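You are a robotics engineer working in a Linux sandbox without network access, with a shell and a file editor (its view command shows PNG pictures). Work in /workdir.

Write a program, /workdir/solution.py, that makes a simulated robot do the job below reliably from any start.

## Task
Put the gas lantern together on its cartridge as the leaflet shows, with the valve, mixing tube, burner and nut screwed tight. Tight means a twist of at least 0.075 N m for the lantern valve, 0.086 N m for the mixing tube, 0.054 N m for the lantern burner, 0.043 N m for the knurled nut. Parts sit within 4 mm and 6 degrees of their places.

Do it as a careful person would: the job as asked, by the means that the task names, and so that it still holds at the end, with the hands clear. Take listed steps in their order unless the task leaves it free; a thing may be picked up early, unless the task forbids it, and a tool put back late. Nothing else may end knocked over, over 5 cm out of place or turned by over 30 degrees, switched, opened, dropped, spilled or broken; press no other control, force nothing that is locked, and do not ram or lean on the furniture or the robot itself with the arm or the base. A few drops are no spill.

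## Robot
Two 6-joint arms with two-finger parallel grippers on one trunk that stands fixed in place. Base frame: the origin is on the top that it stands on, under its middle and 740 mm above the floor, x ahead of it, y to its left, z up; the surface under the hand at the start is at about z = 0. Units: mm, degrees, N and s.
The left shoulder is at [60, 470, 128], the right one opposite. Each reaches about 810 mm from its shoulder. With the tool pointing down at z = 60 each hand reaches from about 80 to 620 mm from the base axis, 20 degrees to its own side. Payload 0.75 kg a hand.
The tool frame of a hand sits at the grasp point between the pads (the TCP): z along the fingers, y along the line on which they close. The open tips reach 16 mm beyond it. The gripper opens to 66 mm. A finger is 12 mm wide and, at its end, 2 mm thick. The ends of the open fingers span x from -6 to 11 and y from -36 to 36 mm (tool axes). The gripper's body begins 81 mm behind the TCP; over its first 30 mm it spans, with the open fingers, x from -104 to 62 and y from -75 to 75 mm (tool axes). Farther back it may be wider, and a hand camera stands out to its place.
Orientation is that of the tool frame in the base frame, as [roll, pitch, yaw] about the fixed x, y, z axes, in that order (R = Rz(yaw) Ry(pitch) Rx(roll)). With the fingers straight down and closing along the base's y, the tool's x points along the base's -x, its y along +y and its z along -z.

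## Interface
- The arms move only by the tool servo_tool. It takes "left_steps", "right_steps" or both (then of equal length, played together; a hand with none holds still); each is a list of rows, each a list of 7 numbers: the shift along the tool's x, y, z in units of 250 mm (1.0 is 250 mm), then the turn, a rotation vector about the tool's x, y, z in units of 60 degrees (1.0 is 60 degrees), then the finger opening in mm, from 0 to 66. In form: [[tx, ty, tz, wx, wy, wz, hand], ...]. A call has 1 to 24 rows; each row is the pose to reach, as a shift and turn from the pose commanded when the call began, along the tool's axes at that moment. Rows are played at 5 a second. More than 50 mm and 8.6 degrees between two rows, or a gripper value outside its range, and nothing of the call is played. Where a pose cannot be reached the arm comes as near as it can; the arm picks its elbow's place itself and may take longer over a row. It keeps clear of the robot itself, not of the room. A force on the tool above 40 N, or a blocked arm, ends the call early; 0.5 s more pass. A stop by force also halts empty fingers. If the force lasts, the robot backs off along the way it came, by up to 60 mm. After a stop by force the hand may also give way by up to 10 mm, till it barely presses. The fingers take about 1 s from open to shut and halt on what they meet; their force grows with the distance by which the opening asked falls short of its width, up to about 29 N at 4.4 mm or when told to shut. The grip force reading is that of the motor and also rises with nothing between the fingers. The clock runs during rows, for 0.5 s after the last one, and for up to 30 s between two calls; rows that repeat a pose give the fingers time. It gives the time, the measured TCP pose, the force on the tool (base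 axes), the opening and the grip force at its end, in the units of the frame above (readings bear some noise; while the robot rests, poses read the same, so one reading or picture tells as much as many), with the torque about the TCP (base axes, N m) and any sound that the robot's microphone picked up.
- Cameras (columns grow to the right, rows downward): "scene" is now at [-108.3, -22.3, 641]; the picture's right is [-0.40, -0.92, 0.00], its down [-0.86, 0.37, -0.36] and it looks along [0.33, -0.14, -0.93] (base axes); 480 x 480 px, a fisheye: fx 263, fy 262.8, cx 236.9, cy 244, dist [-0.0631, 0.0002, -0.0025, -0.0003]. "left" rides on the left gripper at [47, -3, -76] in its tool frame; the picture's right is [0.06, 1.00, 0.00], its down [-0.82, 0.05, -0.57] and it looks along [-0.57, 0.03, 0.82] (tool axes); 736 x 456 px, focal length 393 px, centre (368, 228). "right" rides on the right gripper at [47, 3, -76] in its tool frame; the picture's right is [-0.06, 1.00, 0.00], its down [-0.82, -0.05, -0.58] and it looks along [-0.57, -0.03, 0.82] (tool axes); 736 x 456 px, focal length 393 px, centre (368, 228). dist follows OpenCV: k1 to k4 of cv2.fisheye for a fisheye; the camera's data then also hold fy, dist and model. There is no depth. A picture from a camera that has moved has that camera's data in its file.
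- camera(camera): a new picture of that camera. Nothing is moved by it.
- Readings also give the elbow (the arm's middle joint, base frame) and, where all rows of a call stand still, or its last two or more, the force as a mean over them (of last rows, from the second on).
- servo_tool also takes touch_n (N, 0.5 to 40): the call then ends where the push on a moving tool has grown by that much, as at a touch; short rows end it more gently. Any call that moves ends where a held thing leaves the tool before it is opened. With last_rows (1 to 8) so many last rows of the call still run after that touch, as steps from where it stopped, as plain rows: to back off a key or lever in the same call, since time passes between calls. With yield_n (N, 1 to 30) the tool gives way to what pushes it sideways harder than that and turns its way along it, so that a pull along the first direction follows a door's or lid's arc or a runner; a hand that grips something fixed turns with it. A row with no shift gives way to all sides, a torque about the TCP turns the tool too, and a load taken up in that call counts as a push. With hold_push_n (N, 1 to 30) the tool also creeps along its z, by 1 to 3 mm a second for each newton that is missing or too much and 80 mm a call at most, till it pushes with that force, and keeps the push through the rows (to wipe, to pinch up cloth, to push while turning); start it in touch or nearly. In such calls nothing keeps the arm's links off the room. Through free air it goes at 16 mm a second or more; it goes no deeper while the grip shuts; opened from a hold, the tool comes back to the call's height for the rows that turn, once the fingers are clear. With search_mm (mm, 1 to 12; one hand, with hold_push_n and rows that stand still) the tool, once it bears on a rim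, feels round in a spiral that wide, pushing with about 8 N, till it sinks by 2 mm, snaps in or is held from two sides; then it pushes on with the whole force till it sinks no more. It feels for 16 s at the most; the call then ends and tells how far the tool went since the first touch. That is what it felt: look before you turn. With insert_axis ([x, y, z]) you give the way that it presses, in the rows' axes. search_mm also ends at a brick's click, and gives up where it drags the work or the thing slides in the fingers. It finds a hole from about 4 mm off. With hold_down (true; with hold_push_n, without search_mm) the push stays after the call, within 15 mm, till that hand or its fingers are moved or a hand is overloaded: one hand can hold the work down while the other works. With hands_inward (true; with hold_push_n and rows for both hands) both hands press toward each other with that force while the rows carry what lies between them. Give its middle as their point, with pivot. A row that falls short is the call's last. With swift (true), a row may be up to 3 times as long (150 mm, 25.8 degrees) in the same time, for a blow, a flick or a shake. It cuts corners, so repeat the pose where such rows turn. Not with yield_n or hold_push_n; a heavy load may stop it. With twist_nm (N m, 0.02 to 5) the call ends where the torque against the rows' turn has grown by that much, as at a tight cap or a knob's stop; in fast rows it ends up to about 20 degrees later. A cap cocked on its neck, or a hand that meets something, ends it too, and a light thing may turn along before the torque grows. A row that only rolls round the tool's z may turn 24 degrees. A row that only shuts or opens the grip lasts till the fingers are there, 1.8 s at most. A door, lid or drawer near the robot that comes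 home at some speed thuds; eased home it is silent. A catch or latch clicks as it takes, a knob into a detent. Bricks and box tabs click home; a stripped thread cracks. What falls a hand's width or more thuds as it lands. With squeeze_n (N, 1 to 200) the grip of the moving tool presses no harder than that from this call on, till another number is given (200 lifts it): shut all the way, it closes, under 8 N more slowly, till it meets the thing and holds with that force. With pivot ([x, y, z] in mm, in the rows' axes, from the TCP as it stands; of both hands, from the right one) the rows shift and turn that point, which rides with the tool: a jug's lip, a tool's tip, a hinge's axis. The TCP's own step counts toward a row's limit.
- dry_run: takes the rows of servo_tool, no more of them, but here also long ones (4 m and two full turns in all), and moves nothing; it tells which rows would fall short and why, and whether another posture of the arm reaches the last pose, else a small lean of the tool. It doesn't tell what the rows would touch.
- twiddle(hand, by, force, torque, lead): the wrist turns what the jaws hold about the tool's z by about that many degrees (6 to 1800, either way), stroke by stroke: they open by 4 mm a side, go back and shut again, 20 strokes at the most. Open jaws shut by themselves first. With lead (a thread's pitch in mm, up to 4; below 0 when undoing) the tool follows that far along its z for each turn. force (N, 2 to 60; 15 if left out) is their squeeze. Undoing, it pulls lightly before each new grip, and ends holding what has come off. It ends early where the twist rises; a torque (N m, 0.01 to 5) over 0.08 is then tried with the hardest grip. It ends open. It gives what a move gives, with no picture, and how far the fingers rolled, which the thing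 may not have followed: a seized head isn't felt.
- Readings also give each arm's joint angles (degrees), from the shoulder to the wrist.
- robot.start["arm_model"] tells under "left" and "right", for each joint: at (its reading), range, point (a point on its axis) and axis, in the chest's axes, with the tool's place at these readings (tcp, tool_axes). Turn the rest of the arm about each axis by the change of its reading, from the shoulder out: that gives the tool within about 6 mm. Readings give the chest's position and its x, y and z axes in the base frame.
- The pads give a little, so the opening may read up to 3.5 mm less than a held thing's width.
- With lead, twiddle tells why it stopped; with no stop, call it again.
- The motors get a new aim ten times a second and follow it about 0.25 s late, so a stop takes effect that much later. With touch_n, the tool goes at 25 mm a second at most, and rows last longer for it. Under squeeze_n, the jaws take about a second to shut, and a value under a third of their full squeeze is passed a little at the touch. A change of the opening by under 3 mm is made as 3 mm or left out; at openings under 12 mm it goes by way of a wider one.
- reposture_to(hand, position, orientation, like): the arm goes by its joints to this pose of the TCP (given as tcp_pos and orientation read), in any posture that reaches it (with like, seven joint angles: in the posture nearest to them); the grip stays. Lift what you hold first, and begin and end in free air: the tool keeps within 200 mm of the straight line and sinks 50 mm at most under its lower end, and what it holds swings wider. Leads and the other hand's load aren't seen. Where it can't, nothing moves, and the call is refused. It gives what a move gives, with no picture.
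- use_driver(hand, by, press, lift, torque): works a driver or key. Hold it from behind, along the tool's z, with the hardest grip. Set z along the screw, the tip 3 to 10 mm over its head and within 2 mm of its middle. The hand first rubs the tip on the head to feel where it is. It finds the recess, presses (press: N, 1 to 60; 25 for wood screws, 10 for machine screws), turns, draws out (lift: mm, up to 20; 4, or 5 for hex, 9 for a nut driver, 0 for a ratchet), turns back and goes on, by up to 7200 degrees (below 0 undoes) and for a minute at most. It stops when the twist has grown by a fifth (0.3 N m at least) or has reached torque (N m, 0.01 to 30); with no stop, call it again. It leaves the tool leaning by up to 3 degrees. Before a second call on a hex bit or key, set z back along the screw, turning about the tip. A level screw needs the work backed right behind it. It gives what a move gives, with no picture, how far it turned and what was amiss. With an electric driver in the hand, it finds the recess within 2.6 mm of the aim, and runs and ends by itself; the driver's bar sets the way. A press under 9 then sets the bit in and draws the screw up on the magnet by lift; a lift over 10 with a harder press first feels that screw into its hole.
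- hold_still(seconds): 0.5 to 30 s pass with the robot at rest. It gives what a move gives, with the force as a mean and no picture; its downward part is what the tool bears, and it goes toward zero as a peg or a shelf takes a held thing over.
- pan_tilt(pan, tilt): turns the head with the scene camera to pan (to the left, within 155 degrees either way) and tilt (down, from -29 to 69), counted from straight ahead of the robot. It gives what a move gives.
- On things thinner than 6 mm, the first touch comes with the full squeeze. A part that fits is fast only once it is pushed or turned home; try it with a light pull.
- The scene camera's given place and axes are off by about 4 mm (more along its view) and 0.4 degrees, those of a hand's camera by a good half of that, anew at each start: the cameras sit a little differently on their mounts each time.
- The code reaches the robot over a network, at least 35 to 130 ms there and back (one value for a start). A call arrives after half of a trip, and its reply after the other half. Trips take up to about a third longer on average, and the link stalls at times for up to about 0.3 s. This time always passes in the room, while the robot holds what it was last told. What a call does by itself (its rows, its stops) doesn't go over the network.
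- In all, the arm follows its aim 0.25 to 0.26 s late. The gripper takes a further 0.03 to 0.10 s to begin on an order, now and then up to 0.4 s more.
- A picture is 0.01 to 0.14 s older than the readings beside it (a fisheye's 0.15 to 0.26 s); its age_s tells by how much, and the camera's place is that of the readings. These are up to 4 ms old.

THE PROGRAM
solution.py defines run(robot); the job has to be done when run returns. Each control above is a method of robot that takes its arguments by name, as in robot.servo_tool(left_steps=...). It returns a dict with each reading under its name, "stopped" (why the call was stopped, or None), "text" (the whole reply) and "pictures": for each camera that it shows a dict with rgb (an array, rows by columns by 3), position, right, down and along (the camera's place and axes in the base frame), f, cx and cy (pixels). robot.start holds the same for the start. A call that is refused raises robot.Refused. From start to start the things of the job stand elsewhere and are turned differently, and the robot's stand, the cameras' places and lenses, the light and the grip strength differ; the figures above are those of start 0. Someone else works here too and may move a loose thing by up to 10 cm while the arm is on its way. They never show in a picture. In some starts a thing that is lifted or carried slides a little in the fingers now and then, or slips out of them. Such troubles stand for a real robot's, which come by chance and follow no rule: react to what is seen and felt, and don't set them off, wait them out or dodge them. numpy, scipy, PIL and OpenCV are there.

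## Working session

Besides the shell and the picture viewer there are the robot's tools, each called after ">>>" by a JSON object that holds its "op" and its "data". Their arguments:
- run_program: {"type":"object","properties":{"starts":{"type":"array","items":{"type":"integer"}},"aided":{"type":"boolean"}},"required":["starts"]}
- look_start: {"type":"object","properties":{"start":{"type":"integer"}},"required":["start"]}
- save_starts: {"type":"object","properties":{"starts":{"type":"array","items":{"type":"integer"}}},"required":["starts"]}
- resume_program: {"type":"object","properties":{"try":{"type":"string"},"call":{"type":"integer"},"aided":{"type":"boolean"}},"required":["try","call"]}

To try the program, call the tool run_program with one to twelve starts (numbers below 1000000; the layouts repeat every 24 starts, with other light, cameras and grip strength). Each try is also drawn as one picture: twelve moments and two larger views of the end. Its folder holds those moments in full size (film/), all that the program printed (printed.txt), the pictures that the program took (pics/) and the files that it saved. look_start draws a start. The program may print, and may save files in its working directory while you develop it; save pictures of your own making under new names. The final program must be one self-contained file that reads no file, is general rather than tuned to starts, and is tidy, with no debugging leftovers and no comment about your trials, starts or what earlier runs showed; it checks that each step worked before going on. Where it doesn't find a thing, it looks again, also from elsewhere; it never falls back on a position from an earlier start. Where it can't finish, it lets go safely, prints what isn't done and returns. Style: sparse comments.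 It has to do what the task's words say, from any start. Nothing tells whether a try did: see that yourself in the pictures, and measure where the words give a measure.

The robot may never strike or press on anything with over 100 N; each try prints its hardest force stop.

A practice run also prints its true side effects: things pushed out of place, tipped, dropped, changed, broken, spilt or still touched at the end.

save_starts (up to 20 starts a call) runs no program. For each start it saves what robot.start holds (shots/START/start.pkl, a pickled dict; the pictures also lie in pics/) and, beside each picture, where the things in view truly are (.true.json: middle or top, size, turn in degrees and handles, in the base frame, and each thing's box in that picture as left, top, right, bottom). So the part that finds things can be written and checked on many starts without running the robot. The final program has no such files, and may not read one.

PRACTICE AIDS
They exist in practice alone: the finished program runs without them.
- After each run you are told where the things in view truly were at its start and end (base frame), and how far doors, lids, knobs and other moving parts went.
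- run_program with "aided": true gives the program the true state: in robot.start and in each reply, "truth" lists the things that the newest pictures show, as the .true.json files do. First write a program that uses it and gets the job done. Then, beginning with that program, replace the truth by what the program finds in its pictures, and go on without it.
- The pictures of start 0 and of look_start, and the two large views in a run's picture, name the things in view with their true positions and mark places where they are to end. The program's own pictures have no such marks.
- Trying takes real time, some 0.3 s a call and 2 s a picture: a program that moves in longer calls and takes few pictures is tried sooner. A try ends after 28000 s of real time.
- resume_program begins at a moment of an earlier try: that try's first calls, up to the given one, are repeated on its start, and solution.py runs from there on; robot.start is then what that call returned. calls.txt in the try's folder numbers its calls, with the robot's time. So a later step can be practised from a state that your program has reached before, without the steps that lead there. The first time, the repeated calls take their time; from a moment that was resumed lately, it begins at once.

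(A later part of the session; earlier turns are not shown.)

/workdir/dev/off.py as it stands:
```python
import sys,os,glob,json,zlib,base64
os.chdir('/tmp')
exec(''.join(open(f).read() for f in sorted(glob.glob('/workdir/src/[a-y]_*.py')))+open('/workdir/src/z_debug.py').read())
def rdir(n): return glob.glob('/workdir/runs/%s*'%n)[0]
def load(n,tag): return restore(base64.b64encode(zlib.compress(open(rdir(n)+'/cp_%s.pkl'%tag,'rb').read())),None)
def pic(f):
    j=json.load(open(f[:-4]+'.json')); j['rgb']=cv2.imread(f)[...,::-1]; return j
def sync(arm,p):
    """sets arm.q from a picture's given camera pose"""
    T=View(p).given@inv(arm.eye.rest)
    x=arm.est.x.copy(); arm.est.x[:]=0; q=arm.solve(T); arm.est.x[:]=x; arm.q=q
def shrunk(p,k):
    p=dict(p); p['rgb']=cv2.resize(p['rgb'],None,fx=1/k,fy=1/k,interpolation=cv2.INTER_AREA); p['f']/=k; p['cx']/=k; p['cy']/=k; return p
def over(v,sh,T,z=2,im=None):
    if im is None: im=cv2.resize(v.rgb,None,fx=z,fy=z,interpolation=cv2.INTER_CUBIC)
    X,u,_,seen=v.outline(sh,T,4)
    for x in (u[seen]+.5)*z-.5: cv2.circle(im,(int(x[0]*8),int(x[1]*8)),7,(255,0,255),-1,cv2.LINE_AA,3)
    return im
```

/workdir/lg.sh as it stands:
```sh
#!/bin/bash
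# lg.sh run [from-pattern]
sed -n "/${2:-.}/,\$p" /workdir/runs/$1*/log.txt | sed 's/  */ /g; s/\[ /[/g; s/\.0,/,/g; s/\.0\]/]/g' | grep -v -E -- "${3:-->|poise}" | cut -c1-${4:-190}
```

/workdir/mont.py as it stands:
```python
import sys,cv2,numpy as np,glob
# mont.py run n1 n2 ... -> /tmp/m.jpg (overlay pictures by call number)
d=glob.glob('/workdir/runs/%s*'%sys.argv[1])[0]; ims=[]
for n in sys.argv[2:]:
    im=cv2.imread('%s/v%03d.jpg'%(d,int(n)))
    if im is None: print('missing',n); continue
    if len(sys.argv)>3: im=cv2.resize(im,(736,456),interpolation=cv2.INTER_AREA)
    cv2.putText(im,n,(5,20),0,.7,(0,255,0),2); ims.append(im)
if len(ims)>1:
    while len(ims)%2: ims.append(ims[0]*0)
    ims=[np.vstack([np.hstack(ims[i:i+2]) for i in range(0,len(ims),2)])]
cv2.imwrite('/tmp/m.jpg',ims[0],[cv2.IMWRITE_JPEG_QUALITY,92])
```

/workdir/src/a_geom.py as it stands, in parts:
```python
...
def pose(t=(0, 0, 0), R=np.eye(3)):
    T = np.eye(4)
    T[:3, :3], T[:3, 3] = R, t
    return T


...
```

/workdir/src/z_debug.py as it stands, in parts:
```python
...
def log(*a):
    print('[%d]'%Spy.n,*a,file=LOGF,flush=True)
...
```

```bash
cd /workdir; X='fit|->|poise|travel| off '; ./lg.sh 023_start21 'plan valve' "$X" 220 | grep -v '^\[126\]' | head -30; sed -n '36,52p' runs/023_start21/calls.txt; echo; ./lg.sh 023_start1/ 'plan jet' "$X" 220 | head -24; echo;  ./lg.sh 023_start4 'plan valve' 'travel| off ' 220 | head -24
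```

```text
[36] plan valve 42.4 left [0. -89.17 -76.62]
[47] closed [-0.85 -0.71 -0.12] width 14.9
[49] held True [0.74 0.26 47.71] [-0.28 -0.42] width 14.9 T([54, 180] z[32, 76] y-71.0 t1 @49)
[49] CHECKPOINT valve_held
[49] vantage 0.47 [-32.91 24.45 0. ]
[50] REPLY servo_tool stopped in row 5 (left hand): the held thing left the tool; the commanded pose is now the measured one []
[51] truth T([56, 192] z[-6, 35] y-157.0 t90 @51) T([178, 0] z[0, 95] y-90.0 t0 @51)
[77] STATE valve MISSING T([56, 192] z[-6, 35] y-157.0 t90 @77)
[77] TROUBLE valve it was not found < assemble mount w [65.9, 65.9]
[78] truth T([56, 192] z[-6, 35] y-157.0 t90 @78) T([178, 0] z[0, 95] y-90.0 t0 @78)
[100] STATE valve MISSING T([56, 192] z[-6, 35] y-157.0 t90 @100)
[100] TROUBLE valve it was not found < assemble mount w [65.9, 65.9]
[101] truth T([56, 192] z[-6, 35] y-157.0 t90 @101) T([178, 0] z[0, 95] y-90.0 t0 @101)
[123] STATE valve MISSING T([56, 192] z[-6, 35] y-157.0 t90 @123)
[123] TROUBLE valve it was not found < assemble mount w [65.9, 65.9]
[124] truth T([56, 192] z[-6, 35] y-157.0 t90 @124) T([178, 0] z[0, 95] y-90.0 t0 @124)
36 97.8 s camera
37 101.5 s servo_tool
38 106.3 s servo_tool
39 106.4 s camera
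40 108.9 s servo_tool
41 109.0 s camera
42 110.9 s servo_tool
43 113.3 s servo_tool
44 115.7 s servo_tool
45 117.3 s servo_tool
46 118.2 s servo_tool
47 120.7 s servo_tool
48 122.2 s servo_tool
49 122.3 s camera
50 124.8 s servo_tool
51 124.9 s camera
52 125.9 s servo_tool


[40] plan valve 36.2 right [0. 65.71 76.21]
[42] fit valve score 0.62 n 283 share 1.00 d 190 (0.1s)
[42] fit valve score 0.61 n 283 share 1.00 d 190 (0.0s)
[42] -> valve True surprise 0.4 moved [0.55 0.7 -0.04] [-0.02 0. -0.13]
[42] fit seat score 0.66 n 470 share 1.00 d 313 (0.0s)
[42] -> seat True surprise 1.6 moved [-0.51 0.09 -0.08] [-0.02 0. 0.08]
[44] fit valve score 0.59 n 366 share 1.00 d 150 (0.1s)
[44] fit valve score 0.59 n 367 share 1.00 d 150 (0.0s)
[44] -> valve True surprise 0.9 moved [0.02 0.13 0.08] [-0.02 -0.02 -0. ]
[46] poise [0.54 -0.44 -16.39] [0.06 0.02 -3.13 0.01 3.1 0.15]
[47] poise [0.55 -0.45 -16.38] [0.06 0.03 -3.13 0.01 3.1 0.15]
[48] poise [0.55 -0.45 -16.38] [0.06 0.03 -3.13 0.01 3.1 0.15]
[49] poise [0.55 -0.37 -16.38] [0.05 0.03 -3.13 0.03 3.12 0.15]
[52] closed [-2.89 3.45 38.85] width 0.0
[54] TROUBLE valve the fingers did not get hold of it < assemble mount take close_on w [66, 30]
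[55] truth T([-10, 95] z[0, 44] y-58.0 t0 @55) T([178, 0] z[0, 95] y-90.0 t0 @55)
[55] plan valve 36.2 right [0. 65.74 76.28]
[57] fit valve score 0.61 n 285 share 1.00 d 191 (0.1s)
[57] fit valve score 0.61 n 285 share 1.00 d 191 (0.0s)
[57] -> valve True surprise 1.3 moved [0.15 0.04 0.03] [-0.01 0. 0. ]
[57] fit seat score 0.66 n 454 share 0.95 d 311 (0.0s)
[57] -> seat True surprise 0.4 moved [0.05 0.01 -0.08] [-0.01 -0.01 -0.01]
[59] fit valve score 0.59 n 354 share 0.99 d 153 (0.1s)
[59] fit valve score 0.59 n 356 share 0.99 d 153 (0.0s)sed: can't read /workdir/runs/023_start1/*/log.txt: No such file or directory
```

```bash
cd /workdir; X='fit|->|poise|travel| off |CHECK|STATE$'; ./lg.sh 023_start2/ 'plan valve' "$X" 200 | grep -v 'now at' | head -150
```

```text
sed: can't read /workdir/runs/023_start2/*/log.txt: No such file or directory
```

```bash
cd /workdir; cat > lg.sh <<'E'
#!/bin/bash
# lg.sh run_start [from-pattern] [exclude] [width]
d=/workdir/runs/${1/_/_start}
sed -n "/${2:-.}/,\$p" $d/log.txt | sed 's/  */ /g; s/\[ /[/g; s/\.0,/,/g; s/\.0\]/]/g; s/; the commanded pose.*//' | grep -v -E -- "${3:-fit|->|poise|travel| off |CHECK|STATE$|now at}" | cut -c1-${4:-190}
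E
sed -i "s#d=glob.glob('/workdir/runs/%s\*'%sys.argv\[1\])\[0\]#d='/workdir/runs/'+sys.argv[1].replace('_','_start')#" mont.py
sed -i "s#def rdir(n): .*#def rdir(n): return '/workdir/runs/'+n.replace('_','_start')#" dev/off.py
./lg.sh 023_1 'plan jet' | head -16; echo; ./lg.sh 023_2 'plan valve' | grep -v -E 'closed|gate'| head -120
```

```text
[198] plan jet 38.0 left [15. 294.35 -77.14]
[211] closed [0.28 0. 0.88] width 11.4
[213] held True [4.15 -0.03 28.83] [-13.96 0.08] width 11.4 T([166, 124] z[36, 58] y-96.0 t0 @213)
[213] vantage 1.15 [-31.46 -1.57 0. ]
[215] vantage True True foot [-29.35 -2.86 142.24] lag1 0.0 q6 5.4 Mz 0.0 w 11.4 in [2.85 0.14 30.49] [-12.56 -0.04] T([140, 0] z[144, 165] y-107.0 t1 @215)
[222] gate foot [-0.2 -0.19 127.24] lag1 0.4 q6 0.9 Mz 0.0 w 11.4
[229] gate foot [-0.23 -1.23 126.7 ] lag1 0.3 q6 0.8 Mz -0.01 w 11.4
[230] rests foot [-0.15 -1.37 126.62] lag1 0.9 q6 0.8 Mz -0.02 w 11.4
[240] TROUBLE jet it does not sit right < assemble mount w [66.1, 66.1]
[241] truth T([228, -89] z[-2, 15] y-151.0 t90 @241) T([179, 1] z[0, 95] y-87.0 t0 @241)
[241] TROUBLE jet it was not found < assemble mount w [66.1, 66.1]
[242] truth T([228, -89] z[-2, 15] y-151.0 t90 @242) T([179, 1] z[0, 95] y-87.0 t0 @242)
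[242] TROUBLE jet it was not found < assemble mount w [66.1, 66.1]
[243] truth T([228, -89] z[-2, 15] y-151.0 t90 @243) T([179, 1] z[0, 95] y-87.0 t0 @243)
[243] TROUBLE jet it was not found < assemble mount w [66.1, 66.1]
[244] truth T([228, -89] z[-2, 15] y-151.0 t90 @244) T([179, 1] z[0, 95] y-87.0 t0 @244)

[46] plan valve 37.7 left [0. -55.61 -75.37]
[58] held True [0.38 0.19 49.16] [-0.4 -0.33] width 14.9 T([-13, 115] z[31, 75] y-70.0 t1 @58)
[58] vantage 0.51 [-33.43 23.73 0. ]
[60] vantage True True foot [-34.4 25.22 107.89] lag1 0.1 q6 2.2 Mz 0.02 w 14.9 in [0.37 0.19 49.17] [-0.4 -0.35] T([126, 75] z[108, 152] y-90.0 t0 @60)
[67] rests foot [-0.25 0.71 88.88] lag1 0.2 q6 -1.4 Mz 0.01 w 14.9
[70] stroke 0.041 lag -0.37 foot [-0.13 0.31 88.44] lag1 0.4 q6 -161.6 Mz -0.01 w 14.9
[83] stroke -0.005 lag -0.12 foot [2.4 -1.42 87.6 ] lag1 0.2 q6 -161.8 Mz 0.01 w 14.9
[96] stroke 0.051 lag -0.24 foot [2.48 -0.74 86.35] lag1 0.1 q6 -161.8 Mz 0.03 w 14.9
[111] REPLY servo_tool stopped in row 22 (left hand): the torque grew by the amount asked
[114] twist 0.045 lag -1.40 foot [0.63 0.85 86.09] lag1 1.0 q6 -90.6 Mz 0.06 w 14.9
[116] twist 0.142 lag -1.45 foot [0.57 0.86 86.06] lag1 1.0 q6 -91.7 Mz 0.13 w 14.9
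[118] twist 0.154 lag -1.26 foot [0.58 0.87 85.96] lag1 1.0 q6 -93.1 Mz 0.14 w 14.9
[120] twist 0.182 lag -1.36 foot [0.62 0.79 86. ] lag1 1.0 q6 -94.2 Mz 0.13 w 14.9
[124] inspect [0.07 0.06 -0.23] [0.01 0.18] T([165, 49] z[86, 130] y-90.0 t0 @124) T([183, 48] z[0, 95] y-96.0 t0 @124)
[124] plan jet 40.9 left [0. 349.63 -74.8 ]
[139] held True [-2.01 0.08 26.7 ] [2.13 -0.06] width 11.2 T([189, 202] z[36, 57] y-101.0 t0 @139)
[139] vantage 1.14 [28.5 13.41 0. ]
[141] vantage True True foot [30.59 13.73 142.44] lag1 -0.1 q6 -5.1 Mz 0.02 w 11.2 in [-2.33 0.05 27.05] [2.52 0.02] T([205, 64] z[144, 165] y-165.0 t2 @141)
[172] rests foot [0.5 -1.97 120.28] lag1 0.2 q6 -1.1 Mz 0.0 w 11.2
[176] inspect [-0.23 -0.15 0.26] [-0.17 -0.14] T([175, 49] z[120, 141] y-165.0 t0 @176) T([183, 48] z[0, 95] y-96.0 t0 @176)
[176] plan seat 43.7 left [0. -101.08 -74.78]
[190] held True [3.21 -40.49 26.19] [-0.17 -0.62] width 2.0 T([14, 218] z[31, 48] y-79.0 t1 @190)
[190] vantage 1.03 [-66.62 -6.08 0. ]
[191] REPLY servo_tool stopped in row 7 (left hand): the held thing left the tool
[191] TROUBLE seat stopped in row 7 (left hand): the held thing left the tool
[192] truth T([109, 180] z[0, 15] y-35.0 t0 @192) T([183, 48] z[0, 95] y-96.0 t0 @192)
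[199] plan seat 40.5 left [0. -20.68 -74.81]
[212] held True [1.34 -40.27 25.94] [0. -0.88] width 1.7 T([108, 182] z[31, 48] y-35.0 t1 @212)
[212] vantage 1.03 [-66.63 -6.05 0. ]
[214] vantage True True foot [-65.24 -6.24 155.05] lag1 -0.1 q6 2.1 Mz -0.03 w 1.7 in [1.37 -40.17 26.1 ] [-0.11 -1.17] T([109, 43] z[155, 170] y-89.0 t0 @214)
[236] rests foot [-0.34 0.38 117.11] lag1 0.3 q6 -6.9 Mz -0.01 w 1.7
[240] inspect [-0.22 0.31 0.09] [-0.05 -0.02] T([175, 50] z[116, 131] y-89.0 t0 @240) T([183, 48] z[0, 95] y-96.0 t0 @240)
[240] plan tube 42.1 left [0. -19.43 -74.79]
[254] held True [0.21 -0.09 25.63] [0.07 0.29] width 26.4 T([266, 230] z[33, 88] y-65.0 t0 @254)
[254] vantage 1.15 [-38.59 -3.52 0. ]
[256] vantage True True foot [-36.65 -4.6 157.77] lag1 -0.1 q6 4.1 Mz -0.02 w 26.4 in [0.25 -0.1 25.51] [0.19 0.27] T([138, 45] z[157, 213] y-120.0 t0 @256)
[269] rests foot [-0.11 0.63 122.39] lag1 0.2 q6 -1.0 Mz 0.01 w 26.4
[272] stroke 0.019 lag -0.61 foot [0.23 0.69 121.55] lag1 0.3 q6 -161.4 Mz -0.01 w 26.4
[287] stroke 0.004 lag -0.60 foot [0.37 -0.58 120.85] lag1 0.3 q6 -161.4 Mz 0.06 w 26.4
[299] stroke 0.014 lag -0.33 foot [0.36 0.19 119.84] lag1 0.2 q6 -161.6 Mz 0.04 w 26.4
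[313] REPLY servo_tool stopped in row 14 (left hand): the torque grew by the amount asked
[316] twist 0.154 lag -1.43 foot [1.28 -0.16 118.94] lag1 1.0 q6 -144.4 Mz 0.19 w 26.4
[318] twist 0.224 lag -1.63 foot [1.3 -0.28 118.89] lag1 1.0 q6 -145.4 Mz 0.23 w 26.7
[322] inspect [-0.21 0.09 1.03] [-0.05 0.23] T([175, 51] z[119, 174] y-138.0 t0 @322) T([184, 50] z[0, 95] y-97.0 t0 @322)
[322] plan burner 43.7 left [0. -36.69 -74.61]
[336] held True [0.6 0.01 21.15] [-0.06 -0.24] width 23.1 T([234, 338] z[32, 127] y-76.0 t1 @336)
[336] vantage 1.15 [-36.74 -3.46 0. ]
[338] vantage True True foot [-35.82 -2.46 188.29] lag1 -0.0 q6 3.6 Mz -0.01 w 23.1 in [0.53 0.01 21.41] [-0.14 -0.24] T([140, 48] z[188, 282] y-114.0 t0 @338)
[348] rests foot [-0.15 -0.13 168.56] lag1 0.2 q6 -1.0 Mz -0.02 w 23.1
[351] stroke 0.022 lag -0.33 foot [0.37 -0.38 167.82] lag1 0.3 q6 -161.7 Mz 0.06 w 23.1
[363] stroke 0.037 lag -0.17 foot [2.92 -1.16 167.53] lag1 0.2 q6 -161.8 Mz 0.01 w 22.8
[375] stroke -0.024 lag -0.38 foot [2.57 -1.2 166.85] lag1 0.1 q6 -161.5 Mz 0.03 w 22.8
[388] REPLY servo_tool stopped in row 4 (left hand): the torque grew by the amount asked
[391] twist 0.074 lag -1.36 foot [1.25 0.41 166.2 ] lag1 1.0 q6 -100.7 Mz 0.08 w 23.1
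[393] twist 0.075 lag -1.60 foot [1.36 0.38 166.18] lag1 1.0 q6 -101.7 Mz 0.11 w 23.1
[395] twist 0.097 lag -1.70 foot [1.38 0.33 166.13] lag1 1.0 q6 -102.8 Mz 0.14 w 23.1
[397] twist 0.085 lag -1.50 foot [1.39 0.44 166.2 ] lag1 1.0 q6 -104.2 Mz 0.15 w 23.1
[399] twist 0.105 lag -2.01 foot [1.39 0.38 166.11] lag1 1.0 q6 -104.9 Mz 0.18 w 23.1
[400] stroke 0.116 lag -2.01 foot [1.39 0.38 166.11] lag1 1.0 q6 -104.9 Mz 0.18 w 23.1
[413] REPLY servo_tool stopped in row 2 (left hand): the torque grew by the amount asked
[416] twist 0.067 lag -1.24 foot [-0.24 -0.01 166.29] lag1 1.1 q6 167.3 Mz 0.07 w 23.1
[418] twist 0.085 lag -1.44 foot [-0.18 0.14 166.26] lag1 1.0 q6 166.3 Mz 0.11 w 23.1
[420] twist 0.124 lag -1.54 foot [-0.15 -0.12 166.17] lag1 1.0 q6 165.2 Mz 0.2 w 23.1
[422] twist 0.128 lag -1.65 foot [-0.15 -0.17 166.15] lag1 1.0 q6 164.1 Mz 0.16 w 23.1
[424] twist 0.085 lag -1.14 foot [-0.15 -0.54 166.05] lag1 1.0 q6 162.4 Mz 0.15 w 23.1
[425] stroke 0.075 lag -1.14 foot [-0.15 -0.54 166.05] lag1 1.0 q6 162.4 Mz 0.15 w 23.1
[438] REPLY servo_tool stopped in row 2 (left hand): the torque grew by the amount asked
[441] twist 0.066 lag -1.30 foot [-0.13 0.05 165.82] lag1 1.1 q6 166.2 Mz 0.09 w 23.1
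[443] twist 0.097 lag -1.13 foot [-0.13 0.09 165.86] lag1 1.1 q6 164.8 Mz 0.1 w 23.1
[445] twist 0.116 lag -1.24 foot [-0.2 -0.08 165.78] lag1 1.0 q6 163.7 Mz 0.09 w 23.1
[447] twist 0.096 lag -1.20 foot [-0.23 -0.01 165.82] lag1 1.0 q6 162.5 Mz 0.12 w 23.1
[449] twist 0.107 lag -1.41 foot [-0.22 -0.35 165.8 ] lag1 1.0 q6 161.5 Mz 0.09 w 23.1
[450] stroke 0.086 lag -1.41 foot [-0.22 -0.35 165.8 ] lag1 1.0 q6 161.5 Mz 0.09 w 23.1
[463] REPLY servo_tool stopped in row 2 (left hand): the torque grew by the amount asked
[466] twist 0.116 lag -1.00 foot [-0.01 0.15 166.24] lag1 1.1 q6 166.9 Mz 0.12 w 23.1
[468] twist 0.077 lag -1.20 foot [-0. 0.04 166.24] lag1 1.1 q6 165.9 Mz 0.12 w 23.1
[470] twist 0.136 lag -1.20 foot [-0.02 0.13 166.25] lag1 1.0 q6 164.7 Mz 0.21 w 23.1
[472] twist 0.106 lag -1.31 foot [0.01 -0.14 166.24] lag1 1.0 q6 163.6 Mz 0.17 w 23.1
[474] twist 0.106 lag -0.91 foot [-0.11 -0.44 166.26] lag1 1.0 q6 162.0 Mz 0.12 w 23.1
[478] inspect [-0.27 0.26 0.98] [0.07 -0.2 ] T([181, 51] z[165, 259] y-128.0 t0 @478) T([190, 49] z[0, 95] y-101.0 t0 @478)
[478] plan mantle 43.7 left [0. -75.69 -73.89]
[491] held True [0.86 -0.02 26.36] [-0.44 -0.04] width 27.1 T([101, 315] z[33, 64] y-57.0 t1 @491)
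[491] vantage 1.14 [-10.82 37.47 0. ]
[493] vantage True True foot [-10.4 38.18 274.59] lag1 0.2 q6 -1.3 Mz 0.01 w 27.1 in [0.85 -0.06 26.22] [-0.03 0.09] T([171, 89] z[275, 305] y-55.0 t0 @493)
[504] rests foot [-0.94 0.64 182.47] lag1 0.0 q6 -1.3 Mz 0.0 w 27.1
[508] inspect [-0.28 -0.42 0.17] [-0.02 -0.06] T([181, 50] z[184, 214] y-58.0 t0 @508) T([190, 49] z[0, 95] y-101.0 t0 @508)
[508] plan guard 26.8 left [45. -103.1 -73.82]
[522] held True [52. -31.79 61.75] [-42.56 -4.24] width 2.6 T([245, -123] z[23, 102] y-120.0 t5 @522)
[522] vantage 0.63 [-46.77 161.25 0. ]
[525] vantage True True foot [-43.28 163.24 274.12] lag1 -0.8 q6 -20.9 Mz -0.03 w 2.6 in [52.07 -28.91 60.87] [-42.46 -6.25] T([139, 214] z[273, 349] y-91.0 t2 @525)
[539] rests foot [1.14 0.04 119.49] lag1 0.5 q6 -20.3 Mz -0.02 w 2.6
[543] inspect [1.09 -0.05 0.59] [-0. -0.1] T([183, 50] z[119, 191] y-91.0 t0 @543) T([190, 49] z[0, 95] y-101.0 t0 @543)
[543] plan globe 32.1 right [30. 43.01 77.16]
[556] held True [42.45 0.9 83.33] [-31.28 -0.31] width 59.1 T([250, -298] z[31, 132] y-66.0 t1 @556)
[556] vantage 0.90 [-22.2 -97.4 0. ]
[558] vantage True True foot [-19.78 -125.32 269.84] lag1 0.1 q6 2.4 Mz -0.02 w 59.1 in [67.08 -6.02 69.98] [-55. 5.01] T([161, -47] z[270, 372] y-32.0 t1 @558)
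[624] rests foot [1.98 0.76 116.54] lag1 0.2 q6 -3.6 Mz 0.04 w 54.5
[628] inspect [2.66 -0.13 -1. ] [1.87 0. ] T([12, 156] z[-1, 61] y-116.0 t90 @628) T([195, 68] z[0, 95] y-119.0 t0 @628)
[628] plan shield 43.7 left [0. -82.92 -72.32]
[644] held True [0.11 -0.04 20.05] [0.17 -0.11] width 20.5 T([130, -79] z[32, 46] y-103.0 t0 @644)
[644] vantage 1.07 [-56.98 -7.68 0. ]
[646] vantage True True foot [-57.24 -8.18 275.56] lag1 -2.2 q6 6.8 Mz 0.03 w 20.5 in [0.12 -0.03 20.02] [0.16 -0.14] T([131, 64] z[275, 289] y-92.0 t0 @646)
[658] rests foot [-0.41 0.03 218.45] lag1 0.2 q6 -1.0 Mz 0.01 w 20.5
[662] inspect [-0.53 -0. -2.74] [-0.14 -0.65] T([187, 72] z[214, 228] y-91.0 t0 @662) T([195, 68] z[0, 95] y-119.0 t0 @662)
[662] plan hood 35.8 right [30. 83.69 77.14]
[676] held True [11.75 -0.02 30.47] [-30.02 0.07] width 35.0 T([89, -236] z[33, 58] y-61.0 t0 @676)
[676] vantage 0.62 [-116.95 5.84 0. ]
[679] vantage True True foot [-115.99 5.44 273.8 ] lag1 0.1 q6 16.0 Mz 0.04 w 35.0 in [11.74 -0.01 30.42] [-29.9 0.04] T([72, 78] z[273, 298] y-69.0 t0 @679)
[689] rests foot [-0.16 0.25 223.15] lag1 -0.1 q6 1.6 Mz 0.0 w 35.0
[693] inspect [0.01 0.06 -6.82] [0.01 -0.18] T([188, 72] z[219, 244] y-68.0 t0 @693) T([195, 68] z[0, 95] y-119.0 t0 @693)
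[693] plan nut 30.0 right [30. 96.68 77.18]
[706] held True [6.32 -0.02 20.36] [-30.47 -0.09] width 24.8 T([23, -135] z[34, 54] y-103.0 t0 @706)
[706] vantage 0.97 [-18.4 -80.83 0. ]
[708] vantage True True foot [-21.48 -81.03 273.02] lag1 0.3 q6 1.7 Mz 0.0 w 24.8 in [6.37 0.02 20.13] [-30.31 -0.24] T([166, -10] z[272, 293] y-122.0 t1 @708)
[715] rests foot [-0.45 1.67 256.02] lag1 0.3 q6 1.6 Mz 0.0 w 24.8
[734] stroke 0.036 lag -0.34 foot [-0.17 -0.32 256.83] lag1 0.3 q6 -161.7 Mz 0.05 w 24.8
[748] stroke -0.009 lag -0.22 foot [0.35 -0.56 255.65] lag1 0.1 q6 -161.8 Mz 0.05 w 24.8
[763] stroke 0.018 lag -0.27 foot [-0.07 -0.06 254.45] lag1 0.1 q6 -161.7 Mz 0.01 w 24.8
[779] stroke -0.019 lag -0.20 foot [-0.19 -0.82 253.89] lag1 0.2 q6 -161.8 Mz 0.02 w 24.8
[793] stroke 0.015 lag -0.25 foot [-0.08 -0.12 252.87] lag1 0.3 q6 -161.8 Mz 0.01 w 24.8
```

```bash
cd /workdir; ./lg.sh 023_10 'plan valve' | grep -v -E 'closed|stroke|vantage [0-9]|held True' | cut -c1-170 | head -90
```

```text
[48] plan valve 43.8 right [0. 53.65 79.18]
[62] vantage True True foot [-31.7 -25.48 110.88] lag1 -0.0 q6 3.3 Mz 0.0 w 15.0 in [-0.51 0.18 46.89] [0.21 -0.27] T([108, -125] z[110, 154] y93.0 t0 @62)
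[70] gate foot [-0.06 -0.56 89.59] lag1 0.1 q6 -0.8 Mz 0.04 w 15.0
[71] rests foot [-0.05 -0.43 89.69] lag1 0.2 q6 -0.8 Mz -0.02 w 15.0
[114] REPLY servo_tool stopped in row 20 (right hand): the torque grew by the amount asked
[117] twist 0.089 lag 1.20 foot [-1.13 0.4 86.47] lag1 1.0 q6 82.1 Mz 0.1 w 14.8
[119] twist 0.129 lag 1.54 foot [-1.17 0.35 86.43] lag1 1.0 q6 83.0 Mz 0.12 w 14.8
[121] twist 0.137 lag 1.43 foot [-1.13 0.39 86.47] lag1 0.9 q6 84.3 Mz 0.17 w 14.8
[123] twist 0.169 lag 1.53 foot [-1.19 0.29 86.46] lag1 0.9 q6 85.4 Mz 0.15 w 14.8
[127] inspect [-0.06 0. 0.13] [0.07 0.07] T([139, -98] z[86, 130] y98.0 t0 @127) T([121, -100] z[0, 95] y90.0 t0 @127)
[127] plan jet 38.2 right [0. 468.31 79.3 ]
[144] vantage True True foot [29.96 -10.8 142.1 ] lag1 0.2 q6 -5.7 Mz -0.01 w 11.1 in [-1.06 -0.03 26.91] [1.12 0.01] T([159, -112] z[143, 164] y48.0 t1 @144)
[150] gate foot [0.51 1.07 126.74] lag1 0.5 q6 -1.0 Mz 0.01 w 11.1
[151] rests foot [0.57 0.99 119.17] lag1 0.1 q6 -1.0 Mz -0.03 w 11.1
[155] inspect [0.19 0.06 -0.42] [0.18 0.08] T([129, -100] z[120, 141] y48.0 t0 @155) T([121, -100] z[0, 95] y90.0 t0 @155)
[155] plan seat 43.8 right [0. 26.65 79.33]
[170] vantage True True foot [63.83 -22.71 152.25] lag1 -0.2 q6 -4.6 Mz 0.02 w 1.4 in [1.28 -40.14 27.05] [0.13 -1.08] T([192, -123] z[152, 168] y177.0 t0 @170)
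[176] gate foot [0.6 0.76 135.19] lag1 -0.1 q6 6.1 Mz 0.01 w 1.4
[179] gate foot [-0.18 0.38 124.4 ] lag1 0.0 q6 6.4 Mz 0.03 w 1.4
[180] rests foot [-0.14 -0.05 116.08] lag1 0.2 q6 6.4 Mz 0.0 w 1.4
[184] inspect [0.07 0.01 0.32] [0.02 -0.01] T([129, -100] z[116, 131] y177.0 t0 @184) T([121, -100] z[0, 95] y90.0 t0 @184)
[184] plan tube 32.2 right [0. 131.19 79.29]
[197] vantage True True foot [-39.16 -2.12 153.6 ] lag1 -0.0 q6 4.9 Mz -0.02 w 27.0 in [-0.21 -0.03 24.37] [0.2 0.09] T([90, -101] z[153, 208] y52.0 t1 @197)
[205] gate foot [0.03 -0.05 136.36] lag1 0.1 q6 -1.2 Mz 0.03 w 27.0
[211] gate foot [0.58 0.2 125.21] lag1 0.2 q6 -1.0 Mz 0.0 w 27.0
[212] rests foot [0.3 -0.11 122.58] lag1 0.2 q6 -1.0 Mz 0.01 w 26.9
[256] REPLY servo_tool stopped in row 6 (right hand): the torque grew by the amount asked
[259] twist 0.069 lag 1.40 foot [-0.51 0.15 119.09] lag1 1.0 q6 113.1 Mz 0.09 w 26.3
[261] twist 0.225 lag 1.80 foot [-0.48 0.19 119.1 ] lag1 1.0 q6 113.9 Mz 0.18 w 26.3
[265] inspect [-0.1 0.18 0.83] [0.14 0.03] T([129, -100] z[119, 174] y38.0 t0 @265) T([121, -100] z[0, 95] y91.0 t0 @265)
[265] plan burner 40.7 right [0. 54.23 79.39]
[281] vantage True True foot [33.77 -14.89 186.14] lag1 0.0 q6 -6.8 Mz 0.02 w 23.1 in [-0.24 0.02 21.05] [0.12 -0.13] T([163, -115] z[186, 280] y140.0 t1 @281)
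[288] gate foot [0.19 0.24 168.46] lag1 0.1 q6 -0.9 Mz 0.0 w 23.1
[289] rests foot [0.26 -0.05 168.33] lag1 0.2 q6 -0.9 Mz 0.02 w 23.1
[333] REPLY servo_tool stopped in row 21 (right hand): the torque grew by the amount asked
[336] twist 0.075 lag 1.20 foot [0.05 -0.39 166.46] lag1 1.0 q6 86.7 Mz 0.04 w 23.1
[338] twist 0.104 lag 1.34 foot [0.08 -0.44 166.29] lag1 0.9 q6 87.8 Mz 0.17 w 23.1
[340] twist 0.109 lag 1.16 foot [0. -0.39 166.37] lag1 0.9 q6 89.2 Mz 0.11 w 23.1
[342] twist 0.120 lag 1.51 foot [0.06 -0.4 166.36] lag1 0.9 q6 90.0 Mz 0.12 w 23.1
[346] inspect [0.13 -0.05 0.25] [0.05 0.11] T([130, -101] z[165, 259] y141.0 t0 @346) T([122, -101] z[0, 95] y91.0 t0 @346)
[346] plan mantle 43.8 right [0. 22.18 79.16]
[362] vantage True True foot [20.65 -34.19 271.39] lag1 -0.0 q6 -5.2 Mz 0.0 w 26.9 in [0.05 -0.03 27.74] [-0.67 0.09] T([150, -135] z[272, 302] y123.0 t0 @362)
[367] gate foot [0.92 3.53 253.14] lag1 0.0 q6 -1.0 Mz 0.01 w 26.9
[371] rests foot [0.29 1.53 183.02] lag1 0.2 q6 -1.1 Mz 0.01 w 26.9
[375] inspect [-0.04 0.36 -0.01] [0.03 0.45] T([130, -100] z[184, 214] y123.0 t0 @375) T([122, -101] z[0, 95] y91.0 t0 @375)
[375] plan guard 25.1 left [45. -134.75 -82.92]
[393] vantage True True foot [-20.38 167.07 267.49] lag1 -1.4 q6 -3.0 Mz -0.01 w 2.7 in [51.45 -35.63 60.05] [-45.25 0.69] T([111, 69] z[268, 342] y128.0 t1 @393)
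[401] gate foot [1.23 0.03 123.31] lag1 -0.2 q6 -2.2 Mz 0.0 w 2.7
[404] gate foot [-1.08 -1.15 119.89] lag1 -0.0 q6 -3.1 Mz -0.01 w 2.7
[405] rests foot [0.37 -1.43 118.85] lag1 0.3 q6 -2.5 Mz -0.03 w 2.7
[409] inspect [0.23 -1.56 0.6 ] [0.11 -0.01] T([130, -103] z[119, 191] y127.0 t0 @409) T([122, -101] z[0, 95] y91.0 t0 @409)
[409] plan globe 34.5 right [45. 95.43 79.1 ]
[414] TROUBLE globe it is not where it was < assemble mount take straddle w [15.7, 65.9]
[415] truth T([-65, 246] z[0, 100] y97.0 t0 @415) T([122, -101] z[0, 95] y91.0 t0 @414)
[421] plan globe 34.1 left [45. -119.31 -82.89]
[437] vantage True True foot [-21.02 158.87 273.13] lag1 0.3 q6 6.1 Mz 0.06 w 58.8 in [60.66 -0.58 71.38] [-45.14 0.49] T([110, 58] z[273, 374] y132.0 t0 @437)
[443] gate foot [-0.8 -0.18 187.44] lag1 0.3 q6 5.9 Mz 0.0 w 58.8
[450] gate foot [-0.26 1.37 121.36] lag1 0.2 q6 6.9 Mz 0.03 w 58.8
[451] rests foot [0.11 0.99 119.2 ] lag1 0.3 q6 6.7 Mz -0.01 w 58.8
[455] inspect [-0.44 0.28 0.44] [0.01 0.32] T([130, -100] z[119, 219] y132.0 t0 @455) T([122, -101] z[0, 95] y91.0 t0 @455)
[455] plan shield 43.8 right [0. 72.38 79.08]
[473] vantage True True foot [53.45 -20.46 267.73] lag1 -1.9 q6 -9.8 Mz -0.02 w 20.2 in [-0.17 -0.05 26.93] [-1.63 0.22] T([183, -122] z[266, 283] y93.0 t2 @473)
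[479] gate foot [0.09 1.9 254. ] lag1 0.1 q6 -1.1 Mz -0.03 w 20.2
[483] rests foot [0.59 0.77 219.1 ] lag1 0.3 q6 -1.2 Mz -0.02 w 20.2
[487] inspect [0.59 0.14 0.66] [-0.02 -0.22] T([131, -101] z[219, 233] y93.0 t0 @487) T([122, -101] z[0, 95] y91.0 t0 @487)
[487] plan hood 37.6 right [30. 76.1 79.06]
[494] REPLY servo_tool stopped in row 4 (right hand): the arm was blocked (forearm on something outside)
[494] TROUBLE hood stopped in row 4 (right hand): the arm was blocked (forearm on something outside)
[495] truth T([225, 190] z[0, 25] y122.0 t0 @495) T([121, -101] z[0, 95] y91.0 t0 @495)
[495] plan hood 37.6 right [30. 76.1 79.07]
[501] REPLY servo_tool stopped in row 3 (right hand): the arm was blocked (forearm on something outside)
[501] TROUBLE hood stopped in row 3 (right hand): the arm was blocked (forearm on something outside)
[502] truth T([225, 190] z[0, 25] y122.0 t0 @502) T([121, -101] z[0, 96] y91.0 t0 @502)
[502] plan hood 37.6 right [30. 76.1 79.07]
[508] REPLY servo_tool stopped in row 3 (right hand): the arm was blocked (forearm on something outside)
[508] TROUBLE hood stopped in row 3 (right hand): the arm was blocked (forearm on something outside)
[509] truth T([225, 190] z[0, 25] y122.0 t0 @509) T([121, -100] z[0, 96] y91.0 t0 @509)
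[509] plan hood 37.6 right [30. 76.1 79.07]
[515] REPLY servo_tool stopped in row 3 (right hand): the arm was blocked (forearm on something outside)
[515] TROUBLE hood stopped in row 3 (right hand): the arm was blocked (forearm on something outside)
[516] truth T([225, 190] z[0, 25] y122.0 t0 @516) T([121, -100] z[0, 96] y90.0 t1 @516)
[519] END ['hood', 'nut'] cpu 82.310761365
[519] cartridge T([121, -101] z[0, 95] y90.0 t0 @519)
[519] valve T([140, -100] z[86, 130] y94.0 t0 @422)
[519] holder T([27, -228] z[0, 12] y78.0 t0 @519)
[519] seat T([129, -101] z[116, 131] y172.0 t0 @519)
[519] tube T([129, -101] z[119, 174] y38.0 t0 @519)
[519] burner T([129, -101] z[165, 259] y140.0 t0 @519)
[519] mantle T([128, -100] z[184, 214] y122.0 t0 @519)
[519] guard T([128, -100] z[119, 191] y127.0 t0 @519)
```

```bash
cd /workdir; ./lg.sh 023_12 'plan valve' | grep -v -E 'closed|stroke|vantage [0-9]|held True' | cut -c1-170 | head -110
```

```text
[53] plan valve 43.7 left [0. -94.95 -76.67]
[71] vantage True True foot [-32.79 25.08 110.2 ] lag1 -0.1 q6 3.1 Mz -0.01 w 15.2 in [-0.18 0.05 48.98] [-0.16 -0.14] T([130, 19] z[110, 154] y-50.0 t0 @71)
[79] gate foot [0.61 0.52 91.6 ] lag1 0.1 q6 -0.5 Mz -0.02 w 15.2
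[80] rests foot [0.04 0.32 89.21] lag1 0.1 q6 -0.4 Mz 0.0 w 15.2
[127] REPLY servo_tool stopped in row 19 (left hand): the torque grew by the amount asked
[130] twist 0.124 lag -1.10 foot [1.04 0.21 86.19] lag1 1.2 q6 -78.5 Mz 0.13 w 15.1
[132] twist 0.164 lag -0.74 foot [0.85 0.26 86.01] lag1 1.1 q6 -80.0 Mz 0.14 w 15.1
[134] twist 0.176 lag -1.28 foot [0.87 0.27 85.99] lag1 1.0 q6 -80.7 Mz 0.16 w 15.1
[138] inspect [-0.09 0.27 -0.03] [-0.04 0.06] T([164, -7] z[86, 130] y-45.0 t0 @138) T([179, 0] z[0, 95] y-91.0 t0 @138)
[154] plan jet 42.0 left [0. 327.52 -76.61]
[171] vantage True True foot [29.29 12.01 143.87] lag1 -0.2 q6 -4.1 Mz -0.01 w 11.2 in [2.09 -0.02 28.35] [-4.71 0.04] T([200, 11] z[145, 167] y-167.0 t4 @171)
[178] gate foot [0.19 -0.76 127.48] lag1 0.3 q6 -0.4 Mz -0.02 w 11.2
[185] gate foot [-0.28 -2.12 127.94] lag1 0.4 q6 -0.3 Mz 0.01 w 11.2
[189] gate foot [1.22 -1.81 127.85] lag1 0.5 q6 -0.3 Mz 0.0 w 11.2
[193] gate foot [-1.57 -0.97 127.47] lag1 0.4 q6 0.1 Mz -0.02 w 11.2
[200] gate foot [0.79 2.25 127.23] lag1 0.3 q6 -0.3 Mz -0.01 w 11.2
[207] gate foot [-0.95 -2.07 127.57] lag1 0.4 q6 -0.0 Mz -0.02 w 11.2
[214] gate foot [-1.48 0.58 126.5 ] lag1 0.3 q6 0.1 Mz 0.0 w 11.2
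[215] rests foot [-0.15 0.38 118.35] lag1 -0.1 q6 0.1 Mz 0.0 w 11.2
[219] inspect [-0.13 -0.11 -0.58] [-0.11 -0.06] T([171, 0] z[120, 141] y-167.0 t0 @219) T([179, 0] z[0, 95] y-91.0 t0 @219)
[219] plan seat 43.6 left [0. -89.11 -76.55]
[235] vantage True True foot [-64.64 -4.48 154.98] lag1 -0.1 q6 2.9 Mz -0.01 w 1.8 in [3.98 -40.51 26.24] [-0.31 -0.19] T([106, -4] z[154, 171] y-102.0 t1 @235)
[240] gate foot [0.37 -0.97 139.49] lag1 0.2 q6 -4.9 Mz -0.04 w 1.8
[245] gate foot [-0.13 -0.01 136.45] lag1 -0.1 q6 -4.9 Mz -0.03 w 1.8
[251] gate foot [0.04 0.79 125.94] lag1 0.1 q6 -5.2 Mz 0.03 w 1.8
[252] rests foot [0.09 0.73 116.08] lag1 0.2 q6 -5.1 Mz -0.02 w 1.8
[256] inspect [-0.29 0.03 0.27] [0.03 -0.04] T([171, 0] z[116, 131] y-101.0 t0 @256) T([179, 0] z[0, 95] y-91.0 t0 @256)
[256] plan tube 43.7 left [0. -53.78 -76.55]
[269] vantage True True foot [37.67 15.81 156.03] lag1 -2.6 q6 -4.6 Mz 0.04 w 26.9 in [-0.43 -0.03 22.87] [0.22 -0.03] T([208, 15] z[156, 211] y-130.0 t0 @269)
[277] gate foot [-0.12 -0.14 134.23] lag1 -0.3 q6 -0.2 Mz 0.03 w 26.9
[283] gate foot [0.01 -0.57 125.02] lag1 0.0 q6 -0.2 Mz 0.0 w 26.9
[284] rests foot [-0.09 -0.18 122.31] lag1 0.1 q6 -0.2 Mz 0.02 w 26.8
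[330] REPLY servo_tool stopped in row 5 (left hand): the torque grew by the amount asked
[333] twist 0.123 lag -1.25 foot [2.66 -1.49 118.11] lag1 1.1 q6 -110.1 Mz 0.14 w 26.3
[335] twist 0.104 lag -1.60 foot [2.69 -1.38 118.12] lag1 1.1 q6 -111.0 Mz 0.12 w 26.3
[337] twist 0.126 lag -1.20 foot [2.67 -1.42 118.09] lag1 1.1 q6 -112.6 Mz 0.13 w 26.3
[339] twist 0.110 lag -1.68 foot [2.68 -1.49 118.06] lag1 1.1 q6 -113.3 Mz 0.16 w 26.3
[341] twist 0.022 lag -1.28 foot [2.61 -1.46 117.88] lag1 1.0 q6 -114.9 Mz 0.14 w 26.3
[356] REPLY servo_tool stopped in row 7 (left hand): the torque grew by the amount asked
[359] twist 0.193 lag -1.01 foot [-0.31 0.1 119.05] lag1 1.2 q6 144.5 Mz 0.2 w 26.6
[363] inspect [-0.5 0.04 0.36] [-0.09 0.2 ] T([174, -2] z[119, 174] y-149.0 t0 @363) T([183, -2] z[0, 95] y-95.0 t0 @363)
[363] plan burner 43.7 left [0. -47.27 -76.27]
[379] vantage True True foot [-37.3 -1.73 185.1 ] lag1 -0.0 q6 4.3 Mz 0.03 w 23.2 in [0.02 0.03 20.89] [0.21 -0.14] T([137, -4] z[185, 279] y-106.0 t0 @379)
[387] gate foot [-0.01 -0.28 168.65] lag1 -0.1 q6 -0.3 Mz 0.01 w 23.2
[388] rests foot [-0.01 -0.28 168.57] lag1 0.2 q6 -0.3 Mz 0.0 w 23.2
[431] REPLY servo_tool stopped in row 23 (left hand): the torque grew by the amount asked
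[434] twist 0.133 lag -0.61 foot [0.16 0.58 166.2 ] lag1 1.0 q6 -93.8 Mz 0.11 w 23.2
[436] twist 0.075 lag -0.50 foot [0.18 0.47 165.89] lag1 1.0 q6 -95.1 Mz 0.09 w 23.2
[438] twist 0.085 lag -0.49 foot [0.13 0.41 165.86] lag1 1.1 q6 -96.3 Mz 0.13 w 23.2
[440] twist 0.085 lag -0.91 foot [0.23 0.53 165.82] lag1 1.1 q6 -97.1 Mz 0.17 w 23.2
[442] twist 0.098 lag -0.60 foot [0.42 0.52 165.76] lag1 1.1 q6 -98.6 Mz 0.1 w 23.2
[456] REPLY servo_tool stopped in row 3 (left hand): the torque grew by the amount asked
[459] twist 0.044 lag -1.24 foot [-0.43 -0.03 165.86] lag1 1.0 q6 163.5 Mz 0.07 w 22.9
[461] twist 0.094 lag -1.23 foot [-0.44 -0.11 165.74] lag1 0.9 q6 162.3 Mz 0.12 w 22.9
[463] twist 0.079 lag -1.22 foot [-0.44 -0.36 165.41] lag1 1.0 q6 161.1 Mz 0.03 w 22.9
[465] twist 0.044 lag -1.43 foot [-0.53 -0.37 165.34] lag1 1.0 q6 160.1 Mz 0.1 w 22.9
[467] twist 0.078 lag -1.52 foot [-0.57 -0.43 165.36] lag1 1.0 q6 159.0 Mz 0.14 w 22.9
[481] REPLY servo_tool stopped in row 2 (left hand): the torque grew by the amount asked
[484] twist 0.065 lag -1.21 foot [0.15 -0.18 165.99] lag1 1.2 q6 167.1 Mz 0.07 w 22.8
[486] twist 0.116 lag -1.41 foot [0.12 -0.08 166.01] lag1 1.2 q6 166.1 Mz 0.12 w 22.8
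[488] twist 0.125 lag -1.29 foot [0.11 -0.11 166.01] lag1 1.1 q6 164.8 Mz 0.17 w 22.8
[490] twist 0.099 lag -1.49 foot [0.09 -0.02 165.93] lag1 1.1 q6 163.8 Mz 0.1 w 22.8
[492] twist 0.069 lag -1.19 foot [0.08 -0.13 165.87] lag1 1.1 q6 162.3 Mz 0.11 w 22.6
[493] REPLY servo_tool stopped in row 3 (left hand): the torque grew by the amount asked
[496] twist 0.075 lag -1.26 foot [-0.27 -1.19 165.81] lag1 1.1 q6 157.6 Mz 0.09 w 22.7
[498] twist 0.046 lag -1.16 foot [-0.29 -1.23 165.85] lag1 1.1 q6 156.3 Mz 0.11 w 22.7
[500] twist 0.086 lag -1.16 foot [-0.3 -1.2 165.83] lag1 1.1 q6 155.1 Mz 0.15 w 22.7
[502] twist 0.136 lag -1.46 foot [-0.33 -1.2 165.8 ] lag1 1.0 q6 154.2 Mz 0.17 w 22.7
[504] twist 0.115 lag -1.73 foot [-0.46 -1.12 165.81] lag1 0.9 q6 153.3 Mz 0.19 w 22.7
[518] REPLY servo_tool stopped in row 3 (left hand): the torque grew by the amount asked
[521] twist 0.055 lag -0.84 foot [-0.15 -0.11 166.17] lag1 1.1 q6 165.9 Mz 0.08 w 22.9
[523] twist 0.056 lag -0.83 foot [-0.1 -0.53 166.05] lag1 1.0 q6 164.7 Mz 0.02 w 22.8
[525] twist 0.073 lag -0.93 foot [-0.2 -0.46 166.1 ] lag1 1.0 q6 163.6 Mz 0.1 w 22.9
[527] twist 0.055 lag -1.11 foot [-0.21 -0.52 165.96] lag1 1.0 q6 162.6 Mz 0.13 w 22.9
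[529] twist 0.066 lag -0.92 foot [-0.26 -0.6 166. ] lag1 0.9 q6 161.2 Mz 0.08 w 22.9
[530] REPLY servo_tool stopped in row 3 (left hand): the torque grew by the amount asked
[533] twist 0.103 lag -1.10 foot [-0.49 -1.15 165.66] lag1 1.1 q6 154.9 Mz 0.11 w 22.9
[535] twist 0.114 lag -1.21 foot [-0.48 -1.25 165.65] lag1 1.1 q6 153.8 Mz 0.12 w 22.9
[537] twist 0.164 lag -1.49 foot [-0.56 -1.35 165.65] lag1 1.1 q6 152.9 Mz 0.21 w 23.0
[541] inspect [-0.22 0.17 1. ] [-0.05 -0.28] T([174, -2] z[165, 259] y-113.0 t0 @541) T([182, -3] z[0, 95] y-93.0 t0 @541)
[541] plan mantle 40.4 left [15. -77.66 -76.32]
[556] vantage True True foot [-11.8 37.69 273.46] lag1 0.2 q6 0.1 Mz -0.02 w 27.7 in [4.07 -0.12 27.12] [-15.16 0.38] T([162, 35] z[274, 304] y-106.0 t0 @556)
[562] gate foot [0.18 -0.68 255.57] lag1 0.2 q6 -0.2 Mz 0.03 w 27.8
[566] rests foot [-0.7 1.34 182.82] lag1 0.0 q6 -0.5 Mz -0.01 w 27.7
[570] inspect [-0.5 0.13 -1.15] [-0.11 -0.39] T([173, -2] z[184, 214] y-104.0 t0 @570) T([182, -3] z[0, 95] y-93.0 t0 @570)
[570] plan guard 28.0 left [45. -80.07 -76.26]
[587] vantage True True foot [-37.52 163.05 274.43] lag1 0.5 q6 -14.9 Mz -0.1 w 3.4 in [50.97 -35.74 58.8 ] [-43.44 -0.14] T([137, 161] z[274, 347] y-80.0 t1 @587)
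[595] gate foot [1.33 0.85 126.16] lag1 0.4 q6 -11.5 Mz -0.01 w 3.4
[598] gate foot [1.43 0.6 119.5 ] lag1 0.2 q6 -12.3 Mz 0.0 w 3.4
[599] rests foot [0.54 -0.39 118.99] lag1 0.4 q6 -12.5 Mz -0.04 w 3.4
[603] inspect [-0.2 -0.68 0.34] [0.02 -0.1 ] T([174, -3] z[119, 191] y-79.0 t0 @603) T([182, -3] z[0, 95] y-93.0 t0 @603)
[603] plan globe 36.7 right [30. 43.53 76.4 ]
[617] vantage True False foot [-21.48 -97.62 272.39] lag1 -0.0 q6 -2.2 Mz 0.01 w 59.2 in [44.24 0.04 83.77] [-30.75 0.06] T([151, -99] z[272, 373] y-64.0 t0 @617)
[617] TROUBLE globe the lantern is not where it was < assemble mount lower w [16.2, 59.2]
[618] truth T([151, -99] z[273, 373] y-64.0 t0 @618) T([182, -3] z[0, 95] y-93.0 t0 @618)
[626] vantage True True foot [-25.63 -97.53 271.4 ] lag1 0.2 q6 -1.6 Mz 0.0 w 59.2 in [43.84 -0.05 84.05] [-30.21 0.09] T([147, -99] z[271, 372] y-64.0 t0 @626)
[632] gate foot [0.91 0.41 186.2 ] lag1 0.3 q6 -2.0 Mz -0.01 w 59.2
[639] gate foot [2.11 2.26 130.73] lag1 1.3 q6 -9.5 Mz -0.08 w 59.2
[645] gate foot [1.54 2.45 130.42] lag1 1.3 q6 -10.0 Mz 0.0 w 59.2
[652] gate foot [2.22 2. 129.72] lag1 1.1 q6 -9.6 Mz -0.02 w 58.9
[659] gate foot [-0.39 3.09 127.22] lag1 0.7 q6 -8.2 Mz 0.03 w 58.8
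[666] gate foot [2.11 2.44 126.13] lag1 0.9 q6 -3.8 Mz 0.01 w 58.8
[672] gate foot [-0.14 -0.78 120.83] lag1 0.3 q6 -5.0 Mz -0.01 w 58.8
[673] rests foot [-0.21 -0.8 120.85] lag1 0.7 q6 -5.1 Mz 0.03 w 58.7
[677] inspect [0.52 0.3 0.54] [-0.38 -0.48] T([174, -2] z[119, 219] y-70.0 t0 @677) T([182, -2] z[0, 95] y-92.0 t0 @677)
[677] plan shield 40.0 right [15. 89.12 76.51]
[692] vantage True True foot [52.57 -22.93 274.8 ] lag1 0.1 q6 -9.8 Mz 0.03 w 20.8 in [5.35 0.02 22.61] [-15.37 0.2 ] T([226, -25] z[274, 289] y-70.0 t0 @692)
[699] gate foot [-0.23 1.37 255.4 ] lag1 0.2 q6 -2.1 Mz 0.02 w 20.8
[703] rests foot [-0.86 0.12 219.25] lag1 0.4 q6 -2.1 Mz 0.03 w 20.8
[707] inspect [-0.43 -0.06 0.54] [-0.03 -0.05] T([173, -2] z[219, 233] y-70.0 t0 @707) T([182, -2] z[0, 95] y-92.0 t0 @707)
```

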